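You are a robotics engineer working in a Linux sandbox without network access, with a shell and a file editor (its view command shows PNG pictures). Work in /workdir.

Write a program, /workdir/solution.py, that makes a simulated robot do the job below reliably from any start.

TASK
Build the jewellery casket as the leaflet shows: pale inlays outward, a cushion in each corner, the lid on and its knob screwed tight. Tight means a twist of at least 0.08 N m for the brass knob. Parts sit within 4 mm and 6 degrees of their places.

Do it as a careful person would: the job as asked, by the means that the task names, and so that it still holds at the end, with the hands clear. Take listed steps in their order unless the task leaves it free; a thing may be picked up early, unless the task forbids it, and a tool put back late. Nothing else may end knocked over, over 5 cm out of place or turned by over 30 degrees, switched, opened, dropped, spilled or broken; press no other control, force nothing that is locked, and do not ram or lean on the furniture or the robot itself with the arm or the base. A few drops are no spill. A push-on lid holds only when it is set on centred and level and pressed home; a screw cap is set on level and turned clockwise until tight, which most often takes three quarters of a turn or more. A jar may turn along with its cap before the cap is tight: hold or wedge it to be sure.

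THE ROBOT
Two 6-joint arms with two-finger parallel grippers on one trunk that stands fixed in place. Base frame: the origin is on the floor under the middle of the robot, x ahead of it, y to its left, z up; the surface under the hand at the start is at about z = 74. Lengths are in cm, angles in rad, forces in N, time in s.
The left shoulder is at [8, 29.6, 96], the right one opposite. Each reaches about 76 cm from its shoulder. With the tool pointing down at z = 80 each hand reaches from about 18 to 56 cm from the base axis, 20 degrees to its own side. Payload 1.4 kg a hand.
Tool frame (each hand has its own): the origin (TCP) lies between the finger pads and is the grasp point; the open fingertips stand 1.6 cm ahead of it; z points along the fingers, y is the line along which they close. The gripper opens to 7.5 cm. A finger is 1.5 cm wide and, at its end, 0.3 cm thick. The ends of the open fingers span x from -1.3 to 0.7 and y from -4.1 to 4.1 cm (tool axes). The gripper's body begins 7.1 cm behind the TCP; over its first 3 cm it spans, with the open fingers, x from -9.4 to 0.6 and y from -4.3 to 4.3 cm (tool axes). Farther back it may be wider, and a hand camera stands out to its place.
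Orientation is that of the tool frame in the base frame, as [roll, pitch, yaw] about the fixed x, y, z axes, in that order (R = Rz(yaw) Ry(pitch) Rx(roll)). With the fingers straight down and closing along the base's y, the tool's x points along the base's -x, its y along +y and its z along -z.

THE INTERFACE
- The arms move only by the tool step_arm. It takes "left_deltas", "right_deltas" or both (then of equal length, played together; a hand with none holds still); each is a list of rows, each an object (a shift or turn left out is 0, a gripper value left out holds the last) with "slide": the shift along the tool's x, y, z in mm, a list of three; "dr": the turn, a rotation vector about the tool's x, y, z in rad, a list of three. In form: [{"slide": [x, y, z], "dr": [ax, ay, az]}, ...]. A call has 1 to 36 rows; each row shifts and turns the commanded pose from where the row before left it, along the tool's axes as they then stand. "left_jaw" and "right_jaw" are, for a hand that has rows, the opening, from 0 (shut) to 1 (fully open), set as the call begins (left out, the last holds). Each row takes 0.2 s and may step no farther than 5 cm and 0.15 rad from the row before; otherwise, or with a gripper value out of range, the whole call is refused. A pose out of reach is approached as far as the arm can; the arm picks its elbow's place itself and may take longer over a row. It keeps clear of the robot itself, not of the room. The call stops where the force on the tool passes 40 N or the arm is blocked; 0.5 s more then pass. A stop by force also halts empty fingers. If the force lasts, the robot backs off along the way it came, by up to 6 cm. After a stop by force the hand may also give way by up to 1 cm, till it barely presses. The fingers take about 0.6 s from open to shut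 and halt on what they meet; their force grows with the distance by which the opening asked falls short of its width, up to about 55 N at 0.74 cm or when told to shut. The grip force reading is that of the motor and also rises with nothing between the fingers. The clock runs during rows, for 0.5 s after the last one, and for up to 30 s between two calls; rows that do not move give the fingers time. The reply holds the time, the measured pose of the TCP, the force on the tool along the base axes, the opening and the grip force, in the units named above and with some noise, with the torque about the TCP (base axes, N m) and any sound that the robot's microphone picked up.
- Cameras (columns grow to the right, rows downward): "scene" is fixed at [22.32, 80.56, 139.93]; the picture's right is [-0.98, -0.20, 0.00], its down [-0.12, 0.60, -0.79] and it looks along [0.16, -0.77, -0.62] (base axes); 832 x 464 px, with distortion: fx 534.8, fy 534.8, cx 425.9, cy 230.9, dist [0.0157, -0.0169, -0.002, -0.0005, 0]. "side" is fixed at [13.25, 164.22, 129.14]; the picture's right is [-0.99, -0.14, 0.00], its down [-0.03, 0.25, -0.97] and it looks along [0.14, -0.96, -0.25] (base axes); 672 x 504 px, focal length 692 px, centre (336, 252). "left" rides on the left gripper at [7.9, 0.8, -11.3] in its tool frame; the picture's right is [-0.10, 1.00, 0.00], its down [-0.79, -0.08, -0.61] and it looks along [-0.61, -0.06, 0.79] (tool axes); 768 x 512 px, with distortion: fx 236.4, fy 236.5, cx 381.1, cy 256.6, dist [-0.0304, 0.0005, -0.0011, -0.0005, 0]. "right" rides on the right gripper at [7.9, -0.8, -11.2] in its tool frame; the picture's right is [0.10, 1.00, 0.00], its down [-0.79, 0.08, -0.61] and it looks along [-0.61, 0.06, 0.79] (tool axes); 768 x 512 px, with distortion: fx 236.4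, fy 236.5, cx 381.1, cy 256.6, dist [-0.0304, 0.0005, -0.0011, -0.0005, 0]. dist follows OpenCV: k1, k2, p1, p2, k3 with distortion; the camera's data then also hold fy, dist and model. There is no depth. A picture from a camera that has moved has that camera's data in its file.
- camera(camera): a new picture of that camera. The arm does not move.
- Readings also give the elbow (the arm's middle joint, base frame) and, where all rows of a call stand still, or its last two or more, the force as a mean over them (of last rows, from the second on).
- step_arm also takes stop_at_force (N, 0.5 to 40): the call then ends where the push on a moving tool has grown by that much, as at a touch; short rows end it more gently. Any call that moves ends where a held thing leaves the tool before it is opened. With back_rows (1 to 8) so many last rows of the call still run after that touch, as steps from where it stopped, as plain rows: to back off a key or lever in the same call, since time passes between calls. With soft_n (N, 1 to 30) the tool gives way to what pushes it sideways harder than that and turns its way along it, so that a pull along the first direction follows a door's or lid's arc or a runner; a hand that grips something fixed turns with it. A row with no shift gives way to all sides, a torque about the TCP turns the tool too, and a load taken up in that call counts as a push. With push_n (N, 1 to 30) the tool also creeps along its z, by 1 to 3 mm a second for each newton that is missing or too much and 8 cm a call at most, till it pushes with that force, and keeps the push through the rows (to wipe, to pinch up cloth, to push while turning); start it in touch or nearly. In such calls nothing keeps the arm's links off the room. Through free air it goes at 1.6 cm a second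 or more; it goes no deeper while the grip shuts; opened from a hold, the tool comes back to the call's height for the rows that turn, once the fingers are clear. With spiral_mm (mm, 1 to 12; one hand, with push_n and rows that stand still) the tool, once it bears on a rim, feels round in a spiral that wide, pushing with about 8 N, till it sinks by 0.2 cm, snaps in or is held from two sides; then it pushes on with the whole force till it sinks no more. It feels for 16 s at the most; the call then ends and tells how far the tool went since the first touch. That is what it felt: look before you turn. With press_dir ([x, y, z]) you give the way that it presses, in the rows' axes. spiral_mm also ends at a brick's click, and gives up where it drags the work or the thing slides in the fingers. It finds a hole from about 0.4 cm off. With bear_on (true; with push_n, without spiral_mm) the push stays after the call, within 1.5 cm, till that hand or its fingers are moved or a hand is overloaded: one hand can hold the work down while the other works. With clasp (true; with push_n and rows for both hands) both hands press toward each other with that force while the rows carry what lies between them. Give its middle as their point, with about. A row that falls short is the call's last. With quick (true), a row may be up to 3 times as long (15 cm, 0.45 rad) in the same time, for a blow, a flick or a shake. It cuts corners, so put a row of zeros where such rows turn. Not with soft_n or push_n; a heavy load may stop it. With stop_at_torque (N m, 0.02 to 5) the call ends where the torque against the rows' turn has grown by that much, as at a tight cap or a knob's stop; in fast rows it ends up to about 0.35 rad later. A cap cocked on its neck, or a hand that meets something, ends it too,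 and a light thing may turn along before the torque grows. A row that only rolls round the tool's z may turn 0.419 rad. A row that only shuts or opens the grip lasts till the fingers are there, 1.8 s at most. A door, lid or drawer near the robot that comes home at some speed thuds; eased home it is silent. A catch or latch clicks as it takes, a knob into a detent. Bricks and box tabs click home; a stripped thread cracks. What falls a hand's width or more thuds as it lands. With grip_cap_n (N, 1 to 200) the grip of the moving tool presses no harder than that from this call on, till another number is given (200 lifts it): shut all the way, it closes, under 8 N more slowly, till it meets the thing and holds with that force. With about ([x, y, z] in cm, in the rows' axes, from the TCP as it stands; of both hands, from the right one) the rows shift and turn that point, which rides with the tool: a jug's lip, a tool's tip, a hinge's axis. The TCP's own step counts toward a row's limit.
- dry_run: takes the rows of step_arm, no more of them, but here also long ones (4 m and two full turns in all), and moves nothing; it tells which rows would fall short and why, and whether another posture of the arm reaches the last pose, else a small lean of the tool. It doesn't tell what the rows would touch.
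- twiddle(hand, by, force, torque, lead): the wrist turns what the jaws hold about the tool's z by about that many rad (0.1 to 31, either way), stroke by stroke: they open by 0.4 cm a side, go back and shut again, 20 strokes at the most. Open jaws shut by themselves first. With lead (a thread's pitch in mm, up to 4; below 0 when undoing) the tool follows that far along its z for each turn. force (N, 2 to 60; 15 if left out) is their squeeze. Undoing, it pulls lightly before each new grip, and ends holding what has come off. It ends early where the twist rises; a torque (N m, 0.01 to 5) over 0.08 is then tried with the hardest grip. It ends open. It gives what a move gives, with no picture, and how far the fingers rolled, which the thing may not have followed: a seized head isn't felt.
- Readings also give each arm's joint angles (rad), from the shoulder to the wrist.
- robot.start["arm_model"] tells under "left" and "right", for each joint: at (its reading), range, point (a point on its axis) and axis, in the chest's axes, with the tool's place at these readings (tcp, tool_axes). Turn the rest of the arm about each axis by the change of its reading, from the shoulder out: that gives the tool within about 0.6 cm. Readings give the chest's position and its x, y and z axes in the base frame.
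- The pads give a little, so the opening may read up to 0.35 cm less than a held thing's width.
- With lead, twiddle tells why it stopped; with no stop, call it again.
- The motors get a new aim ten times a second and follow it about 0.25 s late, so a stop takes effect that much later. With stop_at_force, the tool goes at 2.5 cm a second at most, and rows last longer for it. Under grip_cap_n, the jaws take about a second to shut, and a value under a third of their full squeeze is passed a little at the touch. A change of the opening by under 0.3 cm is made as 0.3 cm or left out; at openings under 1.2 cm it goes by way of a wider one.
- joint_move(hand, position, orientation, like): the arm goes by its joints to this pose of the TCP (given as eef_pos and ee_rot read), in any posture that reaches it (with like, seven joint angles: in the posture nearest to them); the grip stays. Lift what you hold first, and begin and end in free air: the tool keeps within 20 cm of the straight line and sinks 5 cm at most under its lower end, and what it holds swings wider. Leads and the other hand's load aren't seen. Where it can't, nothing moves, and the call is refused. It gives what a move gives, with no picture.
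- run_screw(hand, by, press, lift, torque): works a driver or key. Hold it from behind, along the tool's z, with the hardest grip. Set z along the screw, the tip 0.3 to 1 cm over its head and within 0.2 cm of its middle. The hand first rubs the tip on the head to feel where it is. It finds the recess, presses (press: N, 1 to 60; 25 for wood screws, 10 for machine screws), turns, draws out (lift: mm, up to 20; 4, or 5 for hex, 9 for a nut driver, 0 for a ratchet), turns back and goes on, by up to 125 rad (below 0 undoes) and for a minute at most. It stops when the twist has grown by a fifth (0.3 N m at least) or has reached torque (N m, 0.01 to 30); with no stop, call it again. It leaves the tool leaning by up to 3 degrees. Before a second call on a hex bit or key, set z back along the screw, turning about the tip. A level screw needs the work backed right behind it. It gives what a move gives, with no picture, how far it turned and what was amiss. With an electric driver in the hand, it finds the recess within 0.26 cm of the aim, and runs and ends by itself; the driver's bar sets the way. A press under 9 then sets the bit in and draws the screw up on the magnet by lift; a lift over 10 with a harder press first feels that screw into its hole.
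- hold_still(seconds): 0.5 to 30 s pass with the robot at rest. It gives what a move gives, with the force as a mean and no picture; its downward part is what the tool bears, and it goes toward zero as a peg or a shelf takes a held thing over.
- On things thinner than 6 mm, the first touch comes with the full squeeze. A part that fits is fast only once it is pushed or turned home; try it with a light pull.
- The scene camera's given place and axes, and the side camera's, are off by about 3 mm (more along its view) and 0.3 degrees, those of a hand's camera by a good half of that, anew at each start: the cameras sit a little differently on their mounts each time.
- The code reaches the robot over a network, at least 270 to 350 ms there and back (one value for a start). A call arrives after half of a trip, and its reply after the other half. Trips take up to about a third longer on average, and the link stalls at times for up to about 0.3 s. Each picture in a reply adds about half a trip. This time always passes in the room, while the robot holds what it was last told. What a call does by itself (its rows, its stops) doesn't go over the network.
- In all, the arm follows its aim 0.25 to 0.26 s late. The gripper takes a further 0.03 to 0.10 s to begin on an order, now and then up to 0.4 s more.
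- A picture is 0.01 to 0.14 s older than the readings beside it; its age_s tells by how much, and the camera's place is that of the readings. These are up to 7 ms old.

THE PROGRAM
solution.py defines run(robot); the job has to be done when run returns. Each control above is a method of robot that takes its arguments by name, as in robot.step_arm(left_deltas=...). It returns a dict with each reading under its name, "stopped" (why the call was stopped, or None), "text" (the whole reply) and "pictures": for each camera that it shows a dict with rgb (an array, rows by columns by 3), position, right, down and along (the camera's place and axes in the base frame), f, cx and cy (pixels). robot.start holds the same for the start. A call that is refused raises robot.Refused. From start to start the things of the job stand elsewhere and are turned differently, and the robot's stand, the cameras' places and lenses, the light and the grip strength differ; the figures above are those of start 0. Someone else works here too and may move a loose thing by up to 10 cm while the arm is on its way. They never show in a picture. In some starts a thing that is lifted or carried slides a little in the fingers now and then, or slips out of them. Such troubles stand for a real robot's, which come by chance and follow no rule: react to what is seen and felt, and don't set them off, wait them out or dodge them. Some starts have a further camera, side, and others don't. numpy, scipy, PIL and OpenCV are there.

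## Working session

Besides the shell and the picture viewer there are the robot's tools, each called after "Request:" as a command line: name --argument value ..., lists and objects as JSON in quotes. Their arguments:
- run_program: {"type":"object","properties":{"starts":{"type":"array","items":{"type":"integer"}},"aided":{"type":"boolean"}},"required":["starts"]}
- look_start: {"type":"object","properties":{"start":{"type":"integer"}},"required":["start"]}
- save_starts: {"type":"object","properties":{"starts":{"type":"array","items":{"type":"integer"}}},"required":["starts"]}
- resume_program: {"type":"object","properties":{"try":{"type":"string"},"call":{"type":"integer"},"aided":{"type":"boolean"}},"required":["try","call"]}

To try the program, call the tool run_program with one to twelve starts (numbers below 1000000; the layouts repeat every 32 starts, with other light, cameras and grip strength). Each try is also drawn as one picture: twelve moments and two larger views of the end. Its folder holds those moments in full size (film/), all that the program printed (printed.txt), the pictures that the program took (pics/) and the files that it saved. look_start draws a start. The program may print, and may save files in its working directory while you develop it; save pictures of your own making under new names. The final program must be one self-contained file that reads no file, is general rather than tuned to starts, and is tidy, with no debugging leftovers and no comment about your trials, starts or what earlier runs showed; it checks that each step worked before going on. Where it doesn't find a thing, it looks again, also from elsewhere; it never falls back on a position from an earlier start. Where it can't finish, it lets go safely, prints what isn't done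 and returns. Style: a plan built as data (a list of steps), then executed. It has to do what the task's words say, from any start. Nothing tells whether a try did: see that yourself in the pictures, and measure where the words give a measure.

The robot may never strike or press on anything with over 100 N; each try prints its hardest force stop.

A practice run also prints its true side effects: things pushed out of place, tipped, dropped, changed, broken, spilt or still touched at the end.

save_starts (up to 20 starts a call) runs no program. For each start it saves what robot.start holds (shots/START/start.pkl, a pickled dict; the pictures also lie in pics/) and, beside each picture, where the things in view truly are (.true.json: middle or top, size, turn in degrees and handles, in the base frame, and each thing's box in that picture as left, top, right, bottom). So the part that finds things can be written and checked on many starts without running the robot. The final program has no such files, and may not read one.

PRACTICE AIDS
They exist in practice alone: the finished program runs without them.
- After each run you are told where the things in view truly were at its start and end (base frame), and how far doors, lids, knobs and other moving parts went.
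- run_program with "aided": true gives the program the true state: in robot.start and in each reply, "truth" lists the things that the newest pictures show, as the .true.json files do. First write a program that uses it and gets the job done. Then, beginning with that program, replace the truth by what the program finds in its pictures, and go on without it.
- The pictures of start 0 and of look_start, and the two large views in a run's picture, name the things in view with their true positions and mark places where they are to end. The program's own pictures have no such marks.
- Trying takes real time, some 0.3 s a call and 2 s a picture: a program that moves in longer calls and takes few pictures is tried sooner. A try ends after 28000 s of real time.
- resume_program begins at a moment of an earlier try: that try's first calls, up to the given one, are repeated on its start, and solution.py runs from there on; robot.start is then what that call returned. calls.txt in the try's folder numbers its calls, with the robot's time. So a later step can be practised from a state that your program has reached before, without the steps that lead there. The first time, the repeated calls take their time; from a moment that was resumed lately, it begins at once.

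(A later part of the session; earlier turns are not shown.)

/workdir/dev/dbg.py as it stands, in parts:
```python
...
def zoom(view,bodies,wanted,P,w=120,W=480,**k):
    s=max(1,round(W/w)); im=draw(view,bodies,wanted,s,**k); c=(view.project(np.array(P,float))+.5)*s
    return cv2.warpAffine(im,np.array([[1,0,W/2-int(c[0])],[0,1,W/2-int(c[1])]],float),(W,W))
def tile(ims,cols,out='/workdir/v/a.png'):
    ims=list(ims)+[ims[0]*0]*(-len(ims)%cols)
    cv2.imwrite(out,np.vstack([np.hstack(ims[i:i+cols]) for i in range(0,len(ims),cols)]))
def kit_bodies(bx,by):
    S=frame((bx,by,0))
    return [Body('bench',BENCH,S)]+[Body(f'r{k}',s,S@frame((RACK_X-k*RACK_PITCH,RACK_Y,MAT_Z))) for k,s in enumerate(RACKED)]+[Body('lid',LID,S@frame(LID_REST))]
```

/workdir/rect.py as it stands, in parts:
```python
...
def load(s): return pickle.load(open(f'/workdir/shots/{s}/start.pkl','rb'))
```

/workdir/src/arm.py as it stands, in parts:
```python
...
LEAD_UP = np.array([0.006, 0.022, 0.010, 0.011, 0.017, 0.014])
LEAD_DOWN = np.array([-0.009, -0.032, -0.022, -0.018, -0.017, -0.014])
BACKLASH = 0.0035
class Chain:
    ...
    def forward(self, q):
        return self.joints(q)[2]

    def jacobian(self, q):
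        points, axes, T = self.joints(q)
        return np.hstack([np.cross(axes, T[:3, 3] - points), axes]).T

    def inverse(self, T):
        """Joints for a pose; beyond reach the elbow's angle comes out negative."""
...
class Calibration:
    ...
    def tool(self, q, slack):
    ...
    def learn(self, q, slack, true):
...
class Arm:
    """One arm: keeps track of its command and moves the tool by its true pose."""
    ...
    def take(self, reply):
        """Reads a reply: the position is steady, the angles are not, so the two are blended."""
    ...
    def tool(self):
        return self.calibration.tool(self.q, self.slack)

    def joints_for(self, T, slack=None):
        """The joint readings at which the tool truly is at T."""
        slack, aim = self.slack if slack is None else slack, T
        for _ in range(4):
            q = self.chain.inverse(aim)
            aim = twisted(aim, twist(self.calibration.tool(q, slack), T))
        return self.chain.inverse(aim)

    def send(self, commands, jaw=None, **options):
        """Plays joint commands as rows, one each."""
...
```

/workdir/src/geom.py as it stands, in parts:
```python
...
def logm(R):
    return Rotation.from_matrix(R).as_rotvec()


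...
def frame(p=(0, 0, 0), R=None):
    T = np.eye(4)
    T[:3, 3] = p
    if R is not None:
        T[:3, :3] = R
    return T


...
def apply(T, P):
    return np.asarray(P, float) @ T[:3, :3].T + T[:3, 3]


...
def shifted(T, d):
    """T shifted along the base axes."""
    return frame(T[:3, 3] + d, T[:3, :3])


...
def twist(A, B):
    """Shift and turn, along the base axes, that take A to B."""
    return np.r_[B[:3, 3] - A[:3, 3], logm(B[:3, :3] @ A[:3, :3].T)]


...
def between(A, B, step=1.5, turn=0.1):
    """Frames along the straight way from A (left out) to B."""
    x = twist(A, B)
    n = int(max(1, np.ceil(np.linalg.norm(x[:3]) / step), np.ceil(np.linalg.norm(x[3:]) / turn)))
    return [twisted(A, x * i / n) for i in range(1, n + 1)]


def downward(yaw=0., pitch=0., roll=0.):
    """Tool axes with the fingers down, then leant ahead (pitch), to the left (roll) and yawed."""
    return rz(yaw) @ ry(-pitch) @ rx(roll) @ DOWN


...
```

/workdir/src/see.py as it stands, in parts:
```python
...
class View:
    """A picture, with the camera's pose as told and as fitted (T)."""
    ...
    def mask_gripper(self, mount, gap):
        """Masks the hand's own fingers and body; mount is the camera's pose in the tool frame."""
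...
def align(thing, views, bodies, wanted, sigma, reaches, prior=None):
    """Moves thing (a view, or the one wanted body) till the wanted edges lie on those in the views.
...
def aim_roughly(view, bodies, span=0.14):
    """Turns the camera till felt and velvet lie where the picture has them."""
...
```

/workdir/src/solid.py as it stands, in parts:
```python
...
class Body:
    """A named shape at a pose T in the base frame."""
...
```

View /workdir/v/a.png

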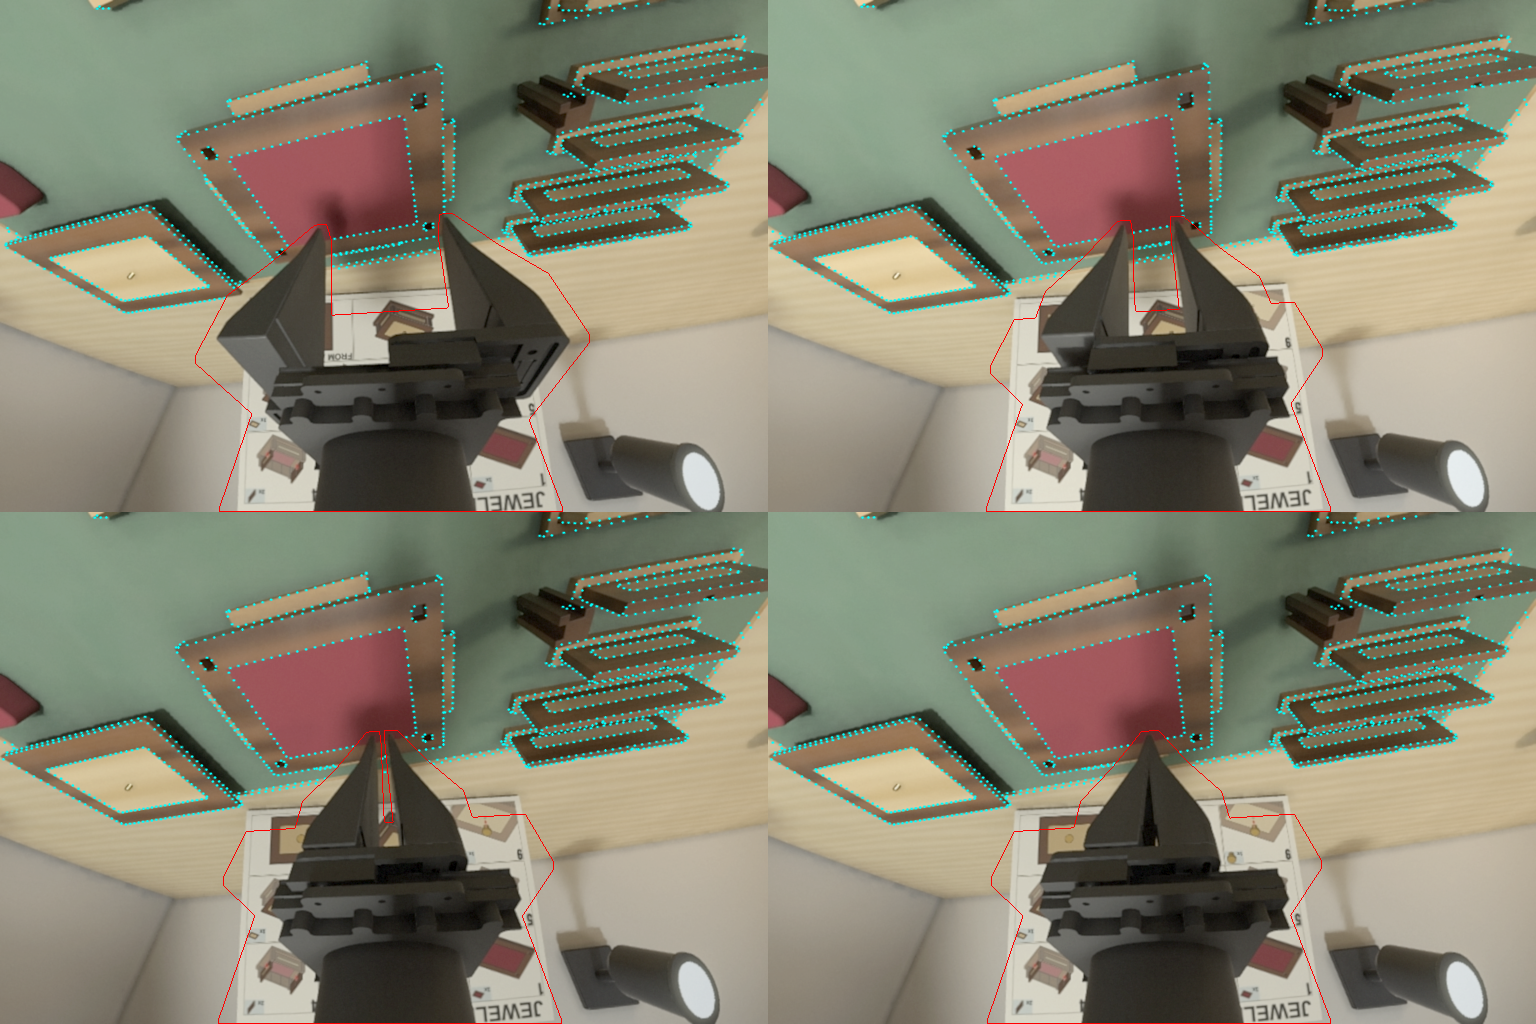

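```bash
cd /workdir; cat > t2.py <<'EOF'
import sys; sys.path.insert(0,'dev')
from dbg import *
np.set_printoptions(precision=1,suppress=True,linewidth=200,formatter={'float':'{:6.1f}'.format})
L=pickle.load(open('runs/005_start0/log.pkl','rb'))
class R: start=L['start']
a=Arm(R,'left'); lc=None
for e in L['log']:
    if e['kind']=='go' and e['h']=='left':
        q0=a.q; a.take(e['r']); c=a.chain.inverse(frame(e['p'],e['R']))
        if e.get('tag') in('a','c'): print(e['tag'],'gap',(c-a.q)*1e3,'move',(a.q-q0)*1e3,'F',a.force)
EOF
python t2.py
```

```text
a gap [  -6.7    5.8    2.8   -7.2   15.6   15.2] move [  -0.3   -0.1    0.6   -0.6    1.2    7.3] F [   0.9   -0.1    1.7]
a gap [  -5.1    8.8    3.1   -4.5   19.1   13.4] move [  -0.1    0.9   -0.3    0.3   -0.5    4.8] F [  -1.6    1.3    1.1]
a gap [  -4.1   12.2    3.2   -0.9   17.0   12.6] move [   0.5    0.7   -0.0   -0.6    5.1    3.8] F [  -1.1    0.7    0.7]
a gap [  -3.8   15.9    2.9    2.3   20.3   14.1] move [   1.2    0.3    0.3   -0.2   -0.3    1.5] F [  -1.6    0.6    1.5]
a gap [  -1.2   20.0    2.3    4.4   16.7   13.6] move [  -1.1   -0.1    0.5    0.8    6.6    3.5] F [   0.2    0.1    3.1]
a gap [  -2.4   23.3    2.7    7.8   17.4   15.3] move [   2.8    0.7   -0.3   -0.3    2.2    1.3] F [  -2.7    0.9    1.5]
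a gap [  -1.1   18.9    3.4    7.2   17.1   12.6] move [   0.1    8.5   -0.7    3.5    3.3    5.7] F [  -4.5    2.6    0.8]
a gap [  -0.3   23.5    2.4   10.8   20.1   13.7] move [   0.7   -0.6    1.0   -0.6   -0.0    1.9] F [   0.0   -0.7    1.4]
a gap [   0.2   21.0    2.5   11.4   18.8   15.5] move [   1.0    6.4   -0.1    2.4    4.4    1.1] F [  -4.5    1.8    1.1]
a gap [   1.2   24.3    2.7   11.6   17.2   17.8] move [   0.5    0.7   -0.2    2.8    4.6    0.7] F [  -3.8    0.8    1.7]
a gap [   3.3   21.6    2.7   14.4   14.4   13.8] move [  -0.6    6.7   -0.0    0.2    5.7    7.0] F [  -3.4    1.8    0.8]
a gap [   4.0   24.8    2.7   15.2   16.3   12.9] move [   0.8    0.9    0.0    2.2    1.1    3.9] F [  -2.1    1.1    1.1]
a gap [   5.4   19.5    2.4   10.3   18.4   12.9] move [   0.0    9.3    0.3    7.9    0.9    3.0] F [  -4.9    0.5   -0.1]
a gap [   5.6   23.4    1.4   13.3   21.6   11.8] move [   1.4    0.1    1.0   -0.0   -0.1    4.1] F [  -0.3   -2.1    3.2]
a gap [   3.7   18.6    2.1    9.6   19.0    7.6] move [   0.3    0.8   -0.7    0.7   -0.5    1.1] F [  -3.1    1.5    0.1]
a gap [   2.7   15.2    1.2    6.4   14.0    5.8] move [  -0.4   -0.6    0.9    0.2    2.0   -1.2] F [  -0.6   -0.1    1.7]
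a gap [   1.5   11.3    1.0    3.3   11.1    3.0] move [  -0.3   -0.1    0.1    0.1   -0.1   -0.2] F [  -1.4    0.7    1.1]
a gap [   0.8    7.2    1.1    0.3    7.9    0.4] move [  -0.8    0.0   -0.0   -0.0    0.2   -0.4] F [  -1.7    0.2    0.4]
a gap [   0.8    3.7    1.5   -3.0    6.3   -1.8] move [  -1.5   -0.5   -0.5    0.3   -1.4   -0.9] F [  -0.2    0.6    0.3]
a gap [  -1.5   -0.4    1.7   -5.6    4.0   -5.3] move [   0.9    0.1   -0.1   -0.4   -0.7    0.5] F [  -2.1    0.1    0.3]
a gap [  -2.1   -4.1    1.6   -8.7    2.0   -6.3] move [  -0.9   -0.3    0.0    0.0   -1.0   -2.0] F [   1.2   -0.1    0.9]
a gap [  -2.2   -7.4    1.2  -12.3   -1.1   -9.6] move [  -1.4   -0.7    0.4    0.6    0.1    0.4] F [  -0.6    1.1   -1.2]
a gap [  -3.1  -11.1    1.4  -14.7   -4.0  -12.4] move [  -0.5   -0.2   -0.1   -0.6   -0.1   -0.3] F [   2.6   -1.7    1.2]
a gap [  -4.6  -15.1    1.3  -16.3   -5.1  -15.9] move [  -0.0   -0.1    0.1   -1.4   -1.9    0.6] F [   0.7    0.2   -1.4]
a gap [  -5.0  -18.7    1.3  -17.3   -9.2  -17.9] move [  -1.1   -0.4    0.0   -2.0    1.0   -1.1] F [   2.7   -1.5   -0.8]
a gap [  -6.0  -22.2    1.7  -16.2  -10.7  -17.7] move [  -0.5   -0.5   -0.4   -4.1   -1.5   -3.2] F [   2.9    0.1   -1.7]
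a gap [  -7.1  -25.8    1.5  -17.9  -13.5  -15.6] move [  -0.4   -0.4    0.2   -1.3   -0.2   -5.1] F [   3.4   -1.1   -1.3]
a gap [  -9.1  -30.0    1.9  -20.8  -11.8  -13.5] move [   0.5    0.2   -0.4   -0.1   -4.7   -5.2] F [   2.6   -1.0   -1.8]
a gap [  -9.2  -32.9    1.1  -18.9  -12.0  -16.3] move [  -1.4   -1.1    0.7   -4.9   -2.9   -0.1] F [   4.8   -0.5   -2.0]
a gap [  -9.6  -35.5    0.6  -20.2  -13.9  -12.0] move [  -1.0   -1.4    0.5   -1.7   -1.1   -7.3] F [   3.5   -0.9   -2.5]
a gap [  -9.3  -37.8    1.3  -21.3  -15.0  -15.1] move [  -1.8   -1.7   -0.7   -1.9   -1.9    0.1] F [   4.2   -0.9   -2.6]
a gap [  -9.1  -25.2    1.3  -16.8  -15.4  -10.4] move [  -1.7  -16.6    0.0   -7.6   -2.6   -7.7] F [   6.2   -1.5   -0.4]
a gap [  -8.8  -28.9    1.0  -19.2  -12.3  -12.6] move [  -1.8   -0.3    0.3   -0.6   -6.1   -0.9] F [   5.9   -0.9   -0.3]
a gap [  -9.9  -27.3    1.5  -17.3  -13.6  -15.6] move [  -0.4   -5.6   -0.5   -4.9   -1.7    0.1] F [   6.7   -1.1   -1.3]
a gap [  -9.7  -30.7    0.8  -19.1  -12.7  -13.4] move [  -1.7   -0.6    0.7   -1.2   -3.9   -5.2] F [   5.2   -1.3   -2.1]
a gap [  -8.2  -31.8    1.5  -19.2  -14.5  -15.2] move [  -3.0   -2.8   -0.7   -2.9   -1.2   -1.3] F [   5.5   -1.3   -1.6]
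a gap [  -5.9  -31.6    0.5  -20.1  -18.1   -8.5] move [  -3.8   -4.2    1.0   -2.1    0.6   -9.6] F [   5.7   -1.3   -0.9]
a gap [  -7.6  -32.5    0.9  -17.1  -14.5  -12.5] move [   0.2   -3.1   -0.4   -6.0   -6.6    1.0] F [   5.7   -1.6   -1.2]
a gap [  -8.7  -27.6    0.9  -13.6  -14.2  -15.8] move [  -0.4   -8.9    0.0   -6.5   -3.3    0.4] F [   9.0   -1.9   -1.0]
a gap [  -6.3  -28.6    1.2  -15.3  -16.0  -15.1] move [  -3.9   -3.0   -0.3   -1.2   -1.3   -3.7] F [   4.0   -1.3   -1.0]
a gap [  -7.2  -29.0    1.6  -16.5  -16.0  -11.5] move [  -0.6   -3.6   -0.4   -1.9   -2.9   -6.6] F [   4.1   -0.7   -2.1]
a gap [  -7.9  -32.3    1.4  -19.3  -16.2  -13.6] move [  -0.8   -0.8    0.2   -0.2   -2.8   -0.9] F [   3.1   -1.4   -2.8]
a gap [  -6.4  -28.2    1.7  -16.3  -12.1  -10.6] move [  -0.0   -0.1   -0.2   -0.0   -1.0   -0.0] F [   5.8   -0.9   -1.6]
a gap [  -5.3  -23.8    1.3  -11.4   -8.8   -8.0] move [   0.5   -0.4    0.3   -1.9   -0.4    0.4] F [   6.7   -3.2   -0.3]
a gap [  -3.9  -20.1    1.8   -8.8   -6.4   -4.9] move [   0.1    0.3   -0.5    0.3    0.7   -0.1] F [   4.9   -1.3   -0.1]
a gap [  -2.2  -16.2    1.6   -5.7   -4.5   -1.9] move [  -0.2    0.1    0.2   -0.1    1.0   -0.1] F [   4.2   -1.9   -0.1]
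a gap [  -1.5  -12.0    1.3   -3.1   -2.0    0.7] move [   0.8   -0.3    0.4    0.4    0.6    0.5] F [   1.9   -1.5   -1.0]
a gap [   0.5   -7.9    0.9    0.4   -0.3    3.4] move [  -0.5   -0.1    0.4   -0.6    1.3    0.3] F [   1.8    0.1    0.2]
a gap [  -0.8   -4.5    1.0    3.2    3.3    6.1] move [   2.8    0.6   -0.1    0.2   -0.6    0.3] F [   1.9    0.1    0.1]
a gap [   0.6   -0.4    0.5    6.4    5.0    8.5] move [   0.1   -0.1    0.5   -0.2    1.3    0.6] F [   1.8   -0.7    1.3]
a gap [   1.5    2.8    1.5    6.3    7.1   11.3] move [   0.6    0.8   -1.0    3.1    0.9    0.2] F [  -2.2    0.7   -0.8]
a gap [   2.1    7.0    1.2    9.1   10.4   12.9] move [   0.8   -0.2    0.3    0.2   -0.2    1.4] F [   0.0   -0.5    0.2]
a gap [   4.0   10.7    1.3   12.1   12.4   16.1] move [  -0.4    0.3   -0.1    0.1    1.0   -0.2] F [   0.7    0.2    0.7]
a gap [   5.2   14.0    1.1   11.3   14.1   16.7] move [   0.3    0.8    0.2    3.7    1.2    2.4] F [  -3.5    1.0    0.1]
a gap [   6.1   17.8    2.0    9.6   15.3   17.1] move [   0.7    0.2   -0.8    4.7    1.9    2.6] F [  -4.0    1.7    0.0]
a gap [   6.9   21.5    1.3   12.9   18.1   14.2] move [   0.7    0.3    0.7   -0.4    0.2    5.8] F [  -3.0    0.0    1.9]
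c gap [   4.4   20.5    8.4    8.1   16.9   14.3] move [   1.7    0.4    1.0   -1.0    1.0    1.3] F [   2.3   -2.1    2.1]
c gap [   6.9   19.1    7.7    9.8   19.9   13.2] move [   1.5   13.4    0.7    6.3    5.1    9.1] F [  -4.5    0.5    1.7]
c gap [   6.7   21.5    8.1   13.2   21.6   12.6] move [   4.2    9.7   -0.4    4.6    6.2    8.6] F [  -1.9    0.7    0.8]
c gap [   5.9   26.0    7.4   18.2   21.0   17.0] move [   4.8    7.5    0.7    3.0    8.6    3.6] F [  -1.0   -1.6    2.0]
c gap [   8.4   24.6    7.2   15.4   16.3   12.5] move [   1.5   13.4    0.2   10.8   12.7   12.5] F [  -1.9   -1.4    2.4]
c gap [   8.4   25.9    7.1   18.3   18.8   13.9] move [   4.1   10.7    0.1    5.2    5.5    6.6] F [   0.1   -1.7    3.0]
c gap [   7.1   25.2    7.1   16.3   22.1   13.3] move [   5.2   12.7    0.1   10.0    4.7    8.6] F [   0.1   -1.2    1.9]
c gap [   7.7   25.3    7.0   15.2   19.0   13.0] move [   3.4   11.9    0.1    9.1   11.1    8.3] F [  -2.0   -0.4    2.5]
c gap [   4.4   12.2    7.2    5.1   10.2    6.0] move [  -0.7    1.1   -0.2    2.1    0.8   -1.0] F [  -2.7    0.0    1.0]
c gap [   2.0    0.6    7.4   -3.1    3.1   -2.3] move [  -1.5   -0.4   -0.2    0.2   -0.8    0.3] F [  -3.7    2.0   -0.9]
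c gap [   0.9  -10.7    6.5   -8.9   -4.7   -8.9] move [  -2.9   -0.7    0.8   -2.2   -0.3   -1.4] F [   1.2    0.1    0.3]
c gap [  -2.3  -21.9    6.6  -17.2   -9.5  -16.5] move [  -0.8   -0.8   -0.0    0.4   -3.2   -0.4] F [   2.8   -0.2   -0.6]
c gap [  -5.7  -32.8    6.3  -17.6  -16.3  -13.3] move [  -0.6   -1.1    0.2   -7.6   -1.2  -11.2] F [   7.4   -1.8   -0.2]
c gap [  -8.8  -35.8    6.8  -23.4  -14.6  -15.2] move [  -0.9   -8.9   -0.5   -2.3   -9.7   -6.1] F [   5.4   -1.2   -1.9]
c gap [  -7.2  -35.0    6.7  -21.7  -15.5  -11.4] move [  -5.6  -12.8    0.1   -9.6   -7.1  -11.8] F [   5.5   -1.3   -1.0]
c gap [  -6.6  -31.9    4.7  -19.6  -16.4  -13.7] move [  -4.6  -15.1    2.0  -10.1   -7.1   -5.7] F [   7.0   -1.7   -1.8]
c gap [  -8.7  -32.1    4.7  -19.5  -15.9  -15.8] move [  -1.8  -11.8   -0.0   -8.1   -8.5   -5.9] F [   7.4   -2.1   -0.6]
c gap [  -7.6  -29.6    4.9  -20.2  -17.5  -14.0] move [  -5.1  -14.6   -0.1   -7.3   -6.4   -9.9] F [   7.2   -1.8   -0.2]
c gap [ -11.2  -30.2    4.5  -14.9  -12.8  -13.7] move [  -0.4  -11.4    0.3  -13.3  -12.7   -8.3] F [   6.9   -0.5    0.0]
c gap [  -9.6  -31.5    4.8  -17.7  -14.1  -17.4] move [  -5.6  -10.7   -0.3   -5.2   -6.8   -4.2] F [   6.1   -1.3   -0.7]
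c gap [  -9.9  -30.7    5.0  -21.2  -14.8  -13.5] move [  -3.7  -12.8   -0.2   -4.5   -7.2  -11.9] F [   5.5   -2.1   -1.1]
c gap [ -10.6  -35.8    4.2  -22.7  -11.0  -18.9] move [  -3.3   -6.9    0.8   -6.5  -11.9   -2.6] F [   5.6   -0.2   -1.3]
c gap [  -8.5  -32.0    4.8  -22.8  -12.9  -12.5] move [  -6.1  -15.8   -0.6   -7.9   -6.1  -14.3] F [   5.0   -0.5   -0.4]
c gap [ -10.8  -35.3    4.3  -21.5  -12.3  -15.5] move [  -1.7   -8.7    0.5   -9.3   -8.5   -5.0] F [   5.6   -0.7   -1.7]
c gap [  -4.7  -22.4    4.9  -10.7   -5.2   -6.6] move [  -2.1   -0.9   -0.6   -2.8    0.9   -0.9] F [   5.0   -2.0   -0.6]
c gap [  -2.3  -10.0    4.2   -3.3    1.1    1.5] move [   1.6   -0.3    0.7    0.6    1.6   -0.1] F [   4.5   -1.7    0.7]
c gap [  -0.2    2.2    3.5    5.3    7.8    8.6] move [   1.9   -0.3    0.7   -0.5    1.3    0.9] F [   4.6   -2.0    1.9]
c gap [   3.0   12.7    4.1    8.9   13.5   15.4] move [   0.8    1.5   -0.6    4.3    2.4    1.2] F [  -4.2    0.8   -0.7]
c gap [   5.7   22.3    3.7   15.3   19.2   16.6] move [   1.3    2.4    0.4    1.7    2.3    6.9] F [  -3.9    0.7    0.7]
c gap [   8.7   17.9    4.9   11.4   18.1   14.0] move [   1.0   16.4   -1.2   11.8    9.1   10.6] F [  -4.5    0.7    0.0]
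c gap [   8.9   20.5    4.3   12.9   16.7   18.2] move [   3.8    9.4    0.7    6.6    9.3    3.8] F [  -4.0    0.8    0.9]
c gap [   6.4   20.5    4.8   11.4   18.3   12.5] move [   6.4   11.9   -0.6    9.5    6.5   13.7] F [  -3.0    0.1    1.4]
```

```bash
cd /workdir; cat > dev/rig.py <<'EOF'
from dbg import *
class Spy:
    """Logs every call."""
    def __init__(s,robot): s._r=robot; s.start=robot.start; s.Refused=robot.Refused; s.log=[]
    def __getattr__(s,n):
        f=getattr(s._r,n)
        def g(**k):
            r=f(**k); s.log.append((n,k,r)); return r
        return g
def notes(r): return [l for l in r['text'].split('\n') if not l.startswith(('time_s','left','right','chest'))]
class Rig:
    def __init__(s,robot,base):
        s.robot=Spy(robot); s.arm={h:Arm(s.robot,h) for h in('left','right')}; s.B=kit_bodies(*base); s.S=s.B[0].T; s.held={}; s.n=0
        s.mount={h:inv(a.chain.forward(a.q))@View(robot.start['pictures'][h]).told for h,a in s.arm.items()}
    def go(s,h,*Ts,step=1.5,rest=1,**k):
        a=s.arm[h]; T=a.tool; q=a.q; cs=[]
        for G in Ts:
            for W in between(T,G,step):
                d=a.joints_for(W)-q; n=a.joints_for(W,np.clip(a.slack+d/BACKLASH,-1,1)); d=n-q
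                lead=np.where(d>0,LEAD_UP,LEAD_DOWN)*np.minimum(np.abs(d)/.002,1); cs.append(n+lead); q=n
            T=G
        r=a.send(cs+[cs[-1]]*rest,**k); print('go',h,'err',twist(Ts[-1],a.tool),'gap',((a.command-a.q)*1e3).round(),'F',a.force,r['stopped'],notes(r))
    def still(s,h,n=3,**k):
        a=s.arm[h]; r=a.send([a.command]*n,**k); print('still',k,a.tool[:3,3],'jaw',a.gap,a.squeeze,'F',a.force,r['stopped'],notes(r))
    def look(s,h):
        a=s.arm[h]; v=View(s.robot.camera(camera=h)['pictures'][h]); m=s.mount[h]; v.mask_gripper(m,a.gap); v.T=a.tool@m; T0=a.tool; n=len(a.calibration.sights)
        if h in s.held: s.held[h][0].T=a.tool@s.held[h][1]
        fixed=[b for b in s.B if all(b is not x[0] for x in s.held.values())]
        if not n: aim_roughly(v,s.B)
        r=align(v,[v],s.B,fixed,[1,1,1,.1,.1,.1],(24,12,6,3,2) if n<4 else (8,4,2))
        if r[0]>.5: a.calibration.learn(a.q,a.slack,v.T@inv(m))
        print('look',h,r,twist(T0,a.tool)); v.tool=v.T@inv(m); return v
    def fit_held(s,h,v,sigma,name=None):
        b,G=s.held[h]; b.T=v.tool@G; r=align(b,[v],s.B,[b],sigma,(6,3,2)); G2=inv(v.tool)@b.T
        print('held',r,'moved (tool axes)',twist(G,G2)); s.held[h]=(b,G2); s.snap(v,b,name)
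    def snap(s,v,b,name=None,w=160):
        s.n+=1; cv2.imwrite(f'z{s.n:02d}_{name or ""}.png',zoom(v,s.B,[b,s.B[0]],apply(b.T,(0,0,2)),w,mask=False))
    def nudge(s,h,goal,tol=.03,tries=12):
        """goal: pose of the held thing; only its x,y and rough orientation matter"""
        a=s.arm[h]; G=s.held[h][1]; use=[0,3,4,5]
        for i in range(tries):
            e=twist(a.tool@G,goal); print('  nudge',i,e,((a.command-a.q)*1e3).round())
            if np.hypot(*e[:2])<tol: break
            J=a.chain.jacobian(a.q); J[:3]+=np.cross(J[3:].T,(a.tool@G)[:3,3]-a.tool[:3,3]).T
            W=np.array([1/.01,1/.01,1/.3,1/.02,1/.02,1/.02]); d=np.zeros(6)
            d[use]=np.linalg.lstsq(np.vstack([J[:,use]*W[:,None],np.diag([1/.003,1/.01,1/.01,1/.01])]),np.r_[e*W,0,0,0,0],rcond=None)[0]
            c=a.command.copy(); lead=np.where(d>0,LEAD_UP,LEAD_DOWN); g=c-a.q
            for j in range(6):
                if abs(d[j])>.0007: c[j]=a.q[j]+d[j]*.8+(g[j] if g[j]/lead[j]>.8 else .8*lead[j])
                elif j not in use: c[j]=a.q[j]+(LEAD_UP[j]+LEAD_DOWN[j])/2
            a.send([c])
    def save(s): pickle.dump(dict(log=s.robot.log,start=s.robot.start),open('log.pkl','wb'))
EOF
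cat > solution.py <<'EOF'
import sys; sys.path.insert(0,'/workdir/dev')
from rig import *
def run(robot):
    g=Rig(robot,(45,10))
    try: job(g)
    finally: g.save()
def job(g):
    h='left'; a=g.arm[h]
    posts=[Body('post',POST,frame((x,y,z),rz(w*DEG))) for x,y,z,w in [(26.6,26.7,75.1,-94),(22.3,26.8,74,-10),(40.5,25.8,75.1,7)]]; g.B+=posts
    g.go('right',frame((28,-35,98),downward()),step=3)
    for p,yaw,pitch in (((40,15,90),0,5),((40,12,86),.9,0),((38,22,88),-.6,10),((30,25,90),0,0)):
        g.go(h,frame(p,downward(yaw,pitch*DEG)),step=3); g.look(h)
    for k,(b,gy,corner,mode) in enumerate([(posts[0],-4,2,'direct'),(posts[1],-10,0,'spiral'),(posts[2],97,1,'direct')]):
        print('=======',k,mode)
        T=frame(apply(b.T,(0,0,POST_TALL-(1.5 if k<2 else .8))),downward(gy*DEG))
        g.go(h,shifted(T,8*Z),step=3,jaw=3.2); g.go(h,shifted(T,4*Z)); v=g.look(h); T0=b.T
        print('post',align(b,[v],g.B,[b],[.3,.3,.01,.002,.002,.1],(6,3,2)),twist(T0,b.T)); g.snap(v,b,'above')
        T=b.T@inv(T0)@T
        g.go(h,T,step=1); g.go(h,T); v=g.look(h); G=inv(a.tool)@b.T; print('before grip',G[:3,3],logm(G[:3,:3]@inv(T)[:3,:3].T@np.eye(3)) if 0 else '')
        g.still(h,4,jaw=0); v=g.look(h); g.held[h]=(b,inv(a.tool)@b.T); g.fit_held(h,v,[.1,.1,.02,.02,.02,.05],'gripped')
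        g.go(h,shifted(T,8*Z)); v=g.look(h); g.fit_held(h,v,[.1,.1,.02,.02,.02,.05],'lifted')
        sx,sy=CORNERS[corner]; seat=g.S@frame((sx*HOLE_X,sy*HOLE_Y,FLOOR_Z-TENON_TALL),rz(corner*np.pi/2))
        hover=shifted(seat,(TENON_TALL+.3)*Z)
        g.go(h,shifted(hover,6*Z)@inv(g.held[h][1]),step=3); g.go(h,shifted(hover,.6*Z)@inv(g.held[h][1])); v=g.look(h); g.fit_held(h,v,[.03,.03,.01,.005,.005,.01],'hover')
        g.go(h,hover@inv(g.held[h][1]))
        if mode=='spiral': hover=shifted(hover,(.15,.15,0))
        g.nudge(h,hover); v=g.look(h); g.fit_held(h,v,[.03,.03,.01,.005,.005,.01],'nudged'); g.nudge(h,hover)
        show=lambda: print('   tip',twist(seat,a.tool@g.held[h][1]),'gap',((a.command-a.q)*1e3).round())
        show()
        if mode=='direct':
            g.go(h,shifted(a.tool,-.6*Z),step=.2); show()
            g.still(h,8,push_n=10); show()
        else:
            g.still(h,3,push_n=12,spiral_mm=4); show()
        v=g.look(h); g.fit_held(h,v,[.05,.05,.05,.01,.01,.02],'in'); show()
        g.still(h,3); show()
        g.still(h,4,jaw=3.2); show(); g.held.pop(h); b.T=seat
        g.go(h,shifted(a.tool,5*Z)); v=g.look(h); print('post',align(b,[v],g.B,[b],[.05,.05,.2,.05,.05,.1],(6,3,2)),twist(seat,b.T)); g.snap(v,b,'left')
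        g.go(h,shifted(a.tool,4*Z),step=3)
EOF
```

```text
(no output)
```

Request:
run_program --starts '[0]'

```text
start 0: the program ran to its end; ended at 219 s after 134 calls; force stops 1, the hardest at 42 N; side effects: jc post is still touched; picture: runs/006_start0/film.png
truly, at the start (base frame, cm): corner post middle [40.5, 25.8, 78.2], turned 7.0 degrees; corner post middle [26.6, 26.7, 78.2], turned -94.0 degrees; corner post middle [22.3, 26.8, 77.1], turned -10.0 degrees; corner post middle [23.7, -16.6, 77.1], turned -48.0 degrees; long side panel middle [53.4, 34.5, 77.6], turned -90.0 degrees; long side panel middle [49.1, 34.5, 77.6], turned -90.0 degrees; short end panel middle [44.8, 34.5, 77.6], turned -90.0 degrees; short end panel middle [40.5, 34.5, 77.6], turned -90.0 degrees; long divider middle [36.2, 34.5, 76.8], turned -90.0 degrees; cross divider middle [31.9, 34.5, 76.8], turned -90.0 degrees; cross divider middle [27.6, 34.5, 76.8], turned -90.0 degrees; red velvet cushion middle [37.4, -18.9, 76.5], turned 177.0 degrees; red velvet cushion middle [28.7, -28.7, 76.0], turned 53.0 degrees; red velvet cushion middle [25.0, -7.8, 76.5], turned 69.0 degrees; red velvet cushion middle [23.4, 8.8, 76.2], turned 131.0 degrees; casket lid middle [48.7, -15.0, 77.5], turned -90.0 degrees
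truly, at the end (base frame, cm): corner post middle [-34.7, 73.0, 132.8], turned 162.0 degrees; corner post middle [34.4, 4.2, 76.0], turned 42.0 degrees; corner post middle [46.0, 23.1, 76.0], turned 97.0 degrees; corner post middle [23.7, -16.6, 77.1], turned -48.0 degrees; long side panel middle [53.4, 34.5, 77.6], turned -90.0 degrees; long side panel middle [49.1, 34.5, 77.6], turned -90.0 degrees; short end panel middle [44.8, 34.5, 77.6], turned -90.0 degrees; short end panel middle [40.5, 34.5, 77.6], turned -90.0 degrees; long divider middle [36.2, 34.5, 76.8], turned -90.0 degrees; cross divider middle [31.9, 34.5, 76.8], turned -90.0 degrees; cross divider middle [27.6, 34.5, 76.8], turned -90.0 degrees; red velvet cushion middle [37.4, -18.9, 76.5], turned 177.0 degrees; red velvet cushion middle [28.7, -28.7, 76.0], turned 53.0 degrees; red velvet cushion middle [25.0, -7.8, 76.5], turned 69.0 degrees; red velvet cushion middle [23.4, 8.8, 76.1], turned 132.0 degrees; casket lid middle [48.7, -15.0, 77.5], turned -90.0 degrees
  1.073] [ -4018.     -6.     -5. -11218.   4465.  -3816.]
  nudge 5 [ -6.109 -47.376 -46.336  -1.555  -2.065   1.305] [ -4971.    -88.    595. -13741.   4842.  -6037.]
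  nudge 6 [ -6.175 -46.749 -47.33   -1.512  -2.169   1.254] [ -5559.    -36.     27. -15572.   4980.     35.]
  nudge 7 [ -6.062 -46.571 -47.803  -1.504  -2.179   1.237] [ -6112.     -5.      4. -17313.    -30.    137.]
  nudge 8 [ -6.058 -46.558 -47.803  -1.502  -2.178   1.237] [ -6663.     -5.     -5. -19030.    -61.    255.]
  nudge 9 [ -6.046 -46.56  -47.811  -1.501  -2.177   1.236] [ -7217.     -5.     -6. -20747.    -87.    374.]
  nudge 10 [ -6.051 -46.524 -47.777  -1.5    -2.174   1.237] [ -7769.     -5.     -6. -22463.   -115.    495.]
  nudge 11 [ -6.046 -46.421 -47.705  -1.494  -2.167   1.237] [ -8320.     -4.     -6. -24180.   -147.    616.]
   tip [ 6.031 46.419 49.251  1.492  2.166 -1.237] gap [ -8882.     -5.     -6. -25897.   -158.    742.]
go left err [-81.043  10.93   11.507  -0.01    0.632   1.945] gap [-1683.  -710.  1563.  -678.   200.  -643.] F [ 3.3 -6.4 -0.1] None ['stops so far: 1, the hardest at 42 N']
   tip [-76.754  60.321  59.182  -1.242   2.302  -0.73 ] gap [-1683.  -710.  1563.  -678.   200.  -643.]
still {'push_n': 10} [-37.442  75.153 131.812] jaw 1.59 55.2 F [ 2.7 -4.7  0.7] None ['stops so far: 1, the hardest at 42 N']
   tip [-76.783  60.316  59.28   -1.245   2.3    -0.733] gap [-1684.  -718.  1583.  -693.   201.  -645.]
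look left (0.0, 0) [0. 0. 0. 0. 0. 0.]
held (0.0, 0) moved (tool axes) [-0.  0. -0.  0. -0. -0.]
   tip [-76.783  60.316  59.28   -1.245   2.3    -0.733] gap [-1684.  -718.  1583.  -693.   201.  -645.]
still {} [-37.461  75.194 131.783] jaw 1.59 54.9 F [ 2.4 -4.8  1.1] None ['stops so far: 1, the hardest at 42 N']
   tip [-76.804  60.363  59.243  -1.246   2.3    -0.736] gap [-1684.  -719.  1584.  -695.   202.  -645.]
still {'jaw': 3.2} [-37.481  75.183 131.773] jaw 3.2 0.1 F [ 2.3 -3.9  0.6] None ['stops so far: 1, the hardest at 42 N']
   tip [-76.824  60.353  59.234  -1.246   2.3    -0.736] gap [-1684.  -719.  1586.  -695.   202.  -645.]
go left err [ 2.823 -4.404 -3.857 -0.06   0.041  0.17 ] gap [  -16.  -885. -4598.  5496.   -28.  -173.] F [-6.7 11.1  3.3] None ['stops so far: 1, the hardest at 42 N']
look left (0.0, 0) [0. 0. 0. 0. 0. 0.]
post (0.0, 0) [0. 0. 0. 0. 0. 0.]
go left err [-0.034 -1.046  0.647  0.113  0.074  0.017] gap [ -10. -203.  387.  -36.   -7.   -5.] F [ 2.5 -3.9  1.2] None ['stops so far: 1, the hardest at 42 N']
```

```bash
cd /workdir/runs/006_start0; cut -c1-220 printed.txt | head -110; python -c "
import sys; sys.path.insert(0,'/workdir/dev')
from dbg import *
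import glob
tile([cv2.imread(f) for f in sorted(glob.glob('z*.png'))[:12]],4)"
```

```text
go right err [ 0.06  -0.218 -0.188 -0.005  0.009 -0.013] gap [ -3.  10. -19.  12.  12. -21.] F [-5.1  2.7 -3.1] None []
go left err [-0.08  -0.12  -0.15   0.004  0.001 -0.004] gap [ -4.  20. -25. -15.  14. -14.] F [-7.5  3.3 -1.2] None []
look left (np.float64(0.888801261829653), np.int64(1127)) [ 0.23   0.005  0.19   0.021 -0.036 -0.094]
go left err [ 0.23  -0.119  0.271 -0.009 -0.011 -0.01 ] gap [  5.  12.  14. -13. -12. -25.] F [ 2.7 -1.5  2.6] None []
look left (np.float64(0.9010416666666666), np.int64(692)) [ 0.022  0.103 -0.041  0.002 -0.002 -0.001]
go left err [ 0.175 -0.092  0.358 -0.005 -0.013  0.005] gap [  6. -22.  12. -16. -17.  20.] F [ 6.7 -3.1  0.8] None []
look left (np.float64(0.8874629812438302), np.int64(899)) [-0.37  -0.237  0.043  0.002 -0.002 -0.012]
go left err [ 0.175  0.039  0.311 -0.002 -0.014 -0.001] gap [  4. -21.  13.  11.  16. -17.] F [ 6.2 -2.   0.9] None []
look left (np.float64(0.8406219630709426), np.int64(865)) [-0.031 -0.194  0.099 -0.007 -0.003  0.004]
======= 0 direct
go left err [ 0.237 -0.009  0.318 -0.    -0.018  0.001] gap [  6. -18.  13. -17.  15.  15.] F [ 4.6 -1.6  1.4] None []
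go left err [ 0.037  0.002 -0.216  0.001  0.002 -0.002] gap [  2.  13.  10. -11.  -8.   1.] F [ 1.  -0.6  4. ] None []
look left (np.float64(0.8209745762711864), np.int64(775)) [ 0.076 -0.03   0.055  0.001 -0.002  0.002]
post (np.float64(0.8805970149253731), np.int64(59)) [-0.01   0.     0.     0.    -0.     0.001]
go left err [ 0.037 -0.012 -0.16   0.004  0.002 -0.001] gap [  6.  14.  12. -14. -10.   4.] F [ 0.2 -0.3  2.9] None []
go left err [ 0.274 -0.074  0.309 -0.005 -0.02   0.   ] gap [  6. -13.   6.  15. -14.  11.] F [ 3.7 -2.8 -2. ] None []
look left (np.float64(0.8269230769230769), np.int64(731)) [ 0.05  -0.05  -0.048 -0.002 -0.001 -0.   ]
before grip [0.438 0.124 5.003] 
still {'jaw': 0} [26.882 26.586 80.119] jaw 1.72 54.9 F [ 3.8 -2.1 -0.3] None []
look left (np.float64(0.8273878020713463), np.int64(719)) [ 0.005 -0.005 -0.004 -0.    -0.001  0.001]
held (np.float64(0.6486486486486487), np.int64(24)) moved (tool axes) [ 0.021 -0.109  0.    -0.014 -0.005 -0.   ]
go left err [ 0.278 -0.101  0.372 -0.005 -0.025  0.002] gap [  3. -11. -22.  17.   5.   3.] F [-0.4 -0.9 -4.8] None []
look left (np.float64(0.8530852105778648), np.int64(871)) [-0.113  0.013  0.083 -0.002  0.007 -0.001]
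held (np.float64(0.7073170731707317), np.int64(29)) moved (tool axes) [-0.025 -0.038  0.002  0.005 -0.004 -0.002]
go left err [ 0.047 -0.202  0.116 -0.002 -0.013 -0.002] gap [ -4.  28. -27.  21. -10.  17.] F [-9.9  9.4 -2.4] None []
go left err [ 0.083 -0.262  0.06  -0.004 -0.006 -0.003] gap [  3.  21.  16. -15. -16.   5.] F [ 1.5 -1.8  2.7] None []
look left (np.float64(0.8313609467455622), np.int64(281)) [ 0.085 -0.082  0.011 -0.001 -0.003  0.003]
held (np.float64(0.5405405405405406), np.int64(20)) moved (tool axes) [ 0.     0.014  0.     0.001 -0.001  0.001]
go left err [ 0.101 -0.254  0.082 -0.006 -0.009 -0.003] gap [ 10.  24.  11. -10. -15.  11.] F [-0.4 -0.8  2.8] None []
  nudge 0 [-0.144  0.285 -0.08   0.006  0.009  0.003] [ 10.  24.  11. -10. -15.  11.]
  nudge 1 [-0.102  0.154 -0.131  0.002  0.008  0.   ] [ 10.  -4.  -6.  12.  12. -10.]
  nudge 2 [-0.107  0.113 -0.171  0.001  0.007  0.   ] [  9.  -5.  -5.  14.  14. -10.]
  nudge 3 [ 0.015 -0.047 -0.196 -0.004  0.003 -0.001] [ 8. -5. -6. 12. 13. -9.]
  nudge 4 [-0.019  0.048 -0.172 -0.     0.004 -0.001] [  8.  -5.  -6. -12. -11.  -9.]
  nudge 5 [ 0.028  0.012 -0.186 -0.001  0.002 -0.001] [  8.  -5.  -5.   7. -10. -10.]
  nudge 6 [ 0.028  0.012 -0.186 -0.001  0.002 -0.001] [  8.  -5.  -6.   7. -10. -10.]
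  nudge 7 [ 0.017  0.    -0.186 -0.001  0.001 -0.001] [  8.  -5.  -6.   7. -10. -10.]
look left (np.float64(0.8289085545722714), np.int64(281)) [ 0.003  0.068 -0.034  0.002  0.001  0.   ]
held (np.float64(0.3), np.int64(12)) moved (tool axes) [ 0.    -0.003  0.    -0.    -0.     0.   ]
  nudge 0 [ 0.02  -0.075 -0.152 -0.003  0.001 -0.001] [  8.  -5.  -6.   7. -10. -10.]
  nudge 1 [ 0.005 -0.036 -0.142 -0.     0.001 -0.003] [  7.  -5.  -6. -15. -12.  -9.]
  nudge 2 [-0.006 -0.024 -0.152  0.     0.001 -0.004] [  7.  -5.  -6. -15. -14.  -8.]
   tip [ 0.006  0.024  1.702 -0.    -0.001  0.004] gap [  7.  -5.  -6. -15. -14.  -8.]
go left err [ 0.237 -0.206  0.204 -0.008 -0.011 -0.003] gap [  2.  26.  12. -10.  -3.  -2.] F [-0.4  0.   2.8] None []
   tip [ 0.3   -0.223  1.302 -0.008 -0.012  0.001] gap [  2.  26.  12. -10.  -3.  -2.]
still {'push_n': 10} [39.735  1.424 81.579] jaw 1.72 54.9 F [ 4.  -4.4 11.1] None []
   tip [ 0.326 -0.27   1.113 -0.009 -0.014  0.   ] gap [ 3. 24.  8. -3. -3. -2.]
look left (np.float64(0.8287461773700305), np.int64(271)) [ 0.024  0.014  0.129 -0.001 -0.001  0.002]
held (np.float64(0.3333333333333333), np.int64(12)) moved (tool axes) [ 0.001  0.001  0.001  0.001 -0.    -0.001]
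   tip [ 0.355 -0.26   1.24  -0.011 -0.014  0.003] gap [ 3. 24.  8. -3. -3. -2.]
still {} [39.771  1.441 81.709] jaw 1.72 54.9 F [ 4.  -2.9 10.8] None []
   tip [ 0.372 -0.253  1.242 -0.01  -0.015  0.003] gap [ 4. 24.  8. -2. -5. -2.]
still {'jaw': 3.2} [39.637  1.598 79.625] jaw 3.2 0.0 F [ 1.8 -1.4  2. ] None []
   tip [ 0.179 -0.038 -0.838  0.002 -0.004  0.005] gap [  3. -14. -10.  37.  -6.  -1.]
go left err [ 0.002 -0.057 -1.702 -0.006 -0.006 -0.002] gap [  2. -41. -73.  79.   1.  -1.] F [-0.5  1.3 -2.7] None []
look left (np.float64(0.6403712296983759), np.int64(276)) [-0.006  0.042 -0.16   0.002  0.001 -0.   ]
post (0.0, 0) [-0.002  0.002 -0.     0.023 -0.007  0.   ]
go left err [ 0.056 -0.059 -1.619 -0.008 -0.008 -0.   ] gap [  0. -33. -83.  85.   1.  -0.] F [ 0.   0.  -5.1] None []
======= 1 spiral
go left err [ 0.533 -0.755 -1.553 -0.008 -0.02  -0.043] gap [ 41. -71. -22. 105.  15. -22.] F [ 3.4 -1.5  0.1] None []
go left err [ 0.371 -0.578 -2.057  0.009  0.009 -0.033] gap [ 43. -73.  -2.  78.  10. -11.] F [-0.7  0.3  2.8] None []
look left (np.float64(0.7827868852459017), np.int64(573)) [ 0.032 -0.014 -0.041 -0.002 -0.    -0.002]
post (np.float64(0.8448275862068966), np.int64(49)) [ 0.021  0.004 -0.001  0.    -0.     0.009]
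go left err [ 0.393 -0.674 -2.076  0.002  0.004 -0.04 ] gap [ 43. -84.  10.  84. -16. -17.] F [ 0.8 -0.4  3.4] None []
go left err [ 1.04  -0.858 -1.526 -0.006 -0.03  -0.036] gap [  44. -104.  -21.  114.   -5.  -11.] F [ 0.2 -1.3 -4.2] None []
look left (np.float64(0.781524926686217), np.int64(533)) [-0.049  0.024  0.042  0.001 -0.     0.001]
before grip [1.235 0.616 3.231] 
still {'jaw': 0} [23.343 25.972 77.293] jaw 1.69 54.7 F [ 0.2 -1.4  0.9] None []
look left (np.float64(0.7281976744186046), np.int64(501)) [ 0.031  0.028 -0.018 -0.001 -0.    -0.001]
held (np.float64(0.1951219512195122), np.int64(8)) moved (tool axes) [ 0.051  0.038 -0.     0.003 -0.008  0.012]
go left err [ 0.704 -0.751 -1.462 -0.005 -0.031 -0.038] gap [ 44. -65. -54. 106.  -1.   1.] F [-1.  -1.5 -4.4] None []
look left (np.float64(0.8005738880918221), np.int64(558)) [-0.007 -0.021  0.016  0.     0.001 -0.001]
held (0.0, 0) moved (tool axes) [ 0.  0.  0. -0. -0. -0.]
go left err [-0.974 -1.518 -1.966 -0.009 -0.011 -0.037] gap [  29.  376. -815.  461.    9.  -16.] F [-15.1   5.8  -2. ] None []
go left err [-0.068 -1.71  -1.017 -0.005 -0.004 -0.032] gap [42. -8. -2. -3. 20. -5.] F [-9.7  1.3  2.4] None []
look left (np.float64(0.8741610738255033), np.int64(521)) [-0.009 -0.171  0.104 -0.003 -0.001 -0.005]
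held (np.float64(0.21052631578947367), np.int64(8)) moved (tool axes) [ 0.001 -0.004 -0.    -0.    -0.    -0.   ]
go left err [-0.078 -1.862 -0.295 -0.008 -0.011 -0.038] gap [ 44. -45.  26.  -9.  22.  -5.] F [ 3.9 -1.7  1.7] None []
  nudge 0 [0.168 1.992 0.313 0.008 0.011 0.038] [ 44. -45.  26.  -9.  22.  -5.]
  nudge 1 [0.119 1.829 0.348 0.001 0.012 0.038] [56. -7. -4. 19. 62. 19.]
  nudge 2 [-0.545 -0.051  0.251 -0.053  0.029  0.031] [ 49. -11.   8.  25.  48.  16.]
  nudge 3 [-0.506 -0.032  0.252 -0.048  0.024  0.026] [ 48. -12.   8.  29. -12. -12.]
  nudge 4 [-0.493 -0.016  0.28  -0.047  0.018  0.024] [ 47. -21.  24.  24. -18. -14.]
  nudge 5 [-0.48  -0.002  0.275 -0.043  0.012  0.02 ] [ 46. -17.  17.  23. -20. -15.]
  nudge 6 [-0.491  0.024  0.274 -0.042  0.007  0.018] [ 46. -23.  28.  15. -23. -16.]
  nudge 7 [-0.524  0.034  0.251 -0.037  0.004  0.014] [ 45. -15.  15.  16. -23. -16.]
  nudge 8 [-0.511  0.037  0.257 -0.034  0.003  0.013] [ 43.  -4.  -7.  32. -24. -17.]
  nudge 9 [-0.465  0.12   0.286 -0.031 -0.004  0.008] [ 43. -27.  36.  21. -23. -14.]
  nudge 10 [-0.718  0.206  0.135 -0.027  0.001  0.008] [ 43. -24.  39.  14. -22. -14.]
  nudge 11 [-0.677  0.222  0.207 -0.024 -0.003  0.009] [ 43. -15.  11.  26. -20.   9.]
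look left (np.float64(0.915), np.int64(549)) [ 0.119  0.101 -0.048  0.001 -0.005  0.004]
held (np.float64(0.13157894736842105), np.int64(5)) moved (tool axes) [-0.006 -0.001 -0.001  0.     0.001 -0.   ]
  nudge 0 [-0.711  0.094  0.313 -0.025 -0.006  0.004] [ 43. -18.  17.  31. -18.   9.]
  nudge 1 [-0.659  0.097  0.313 -0.025 -0.011  0.004] [ 43. -19.  21.  35. -20.   9.]
  nudge 2 [-0.639  0.088  0.319 -0.025 -0.011  0.003] [ 43.  -2. -12.  57. -23.  10.]
  nudge 3 [-0.1    0.147  0.307 -0.02  -0.033  0.004] [ 43. -13.   6.  52. -16.   9.]
  nudge 4 [-0.015  0.057  0.317 -0.023 -0.038  0.004] [ 43. -18.  18.  39.  13.  11.]
  nudge 5 [-0.265  0.116  0.073 -0.021 -0.029  0.005] [ 44. -22.  41.  19.  13.  11.]
  nudge 6 [-0.285  0.118  0.033 -0.02  -0.028  0.005] [ 45. -14.  13.  18.  13.  12.]
  nudge 7 [-0.018  0.027  0.332 -0.023 -0.041  0.006] [ 45. -27.  24.   6.  13.  11.]
  nudge 8 [-0.038  0.025  0.352 -0.023 -0.04   0.006] [ 45. -10.   5.   5.  13.  11.]
  nudge 9 [-0.042  0.087  0.402 -0.02  -0.04   0.005] [ 45.   6. -27.  23. -10.  11.]
  nudge 10 [-0.139  0.07   0.39  -0.021 -0.036  0.004] [ 45.   6. -26.  39.  12.  12.]
  nudge 11 [-0.199  0.07   0.365 -0.02  -0.033  0.005] [ 46.  15. -46.  66.  12.  11.]
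   tip [ 0.154  0.155  1.217  0.022  0.04  -0.004] gap [ 45.  -2. -13.  67.  11.  11.]
still {'push_n': 12, 'spiral_mm': 4} [52.048 17.304 79.718] jaw 1.69 54.8 F [-5.   2.6 11.3] None ['the left tool went since the first touch: [-0.01, 0.12, -0.02]']
   tip [ 0.058  0.003  1.072  0.013  0.046 -0.005] gap [ 45. -12.  -2.  62.  22.  10.]
look left (np.float64(0.9011164274322169), np.int64(565)) [ 0.133  0.144  0.164 -0.004  0.004  0.006]
held (np.float64(0.17142857142857143), np.int64(6)) moved (tool axes) [-0.009 -0.017 -0.007 -0.001  0.002 -0.001]
   tip [0.184 0.108 1.245 0.01  0.051 0.002] gap [ 45. -12.  -2.  62.  22.  10.]
```

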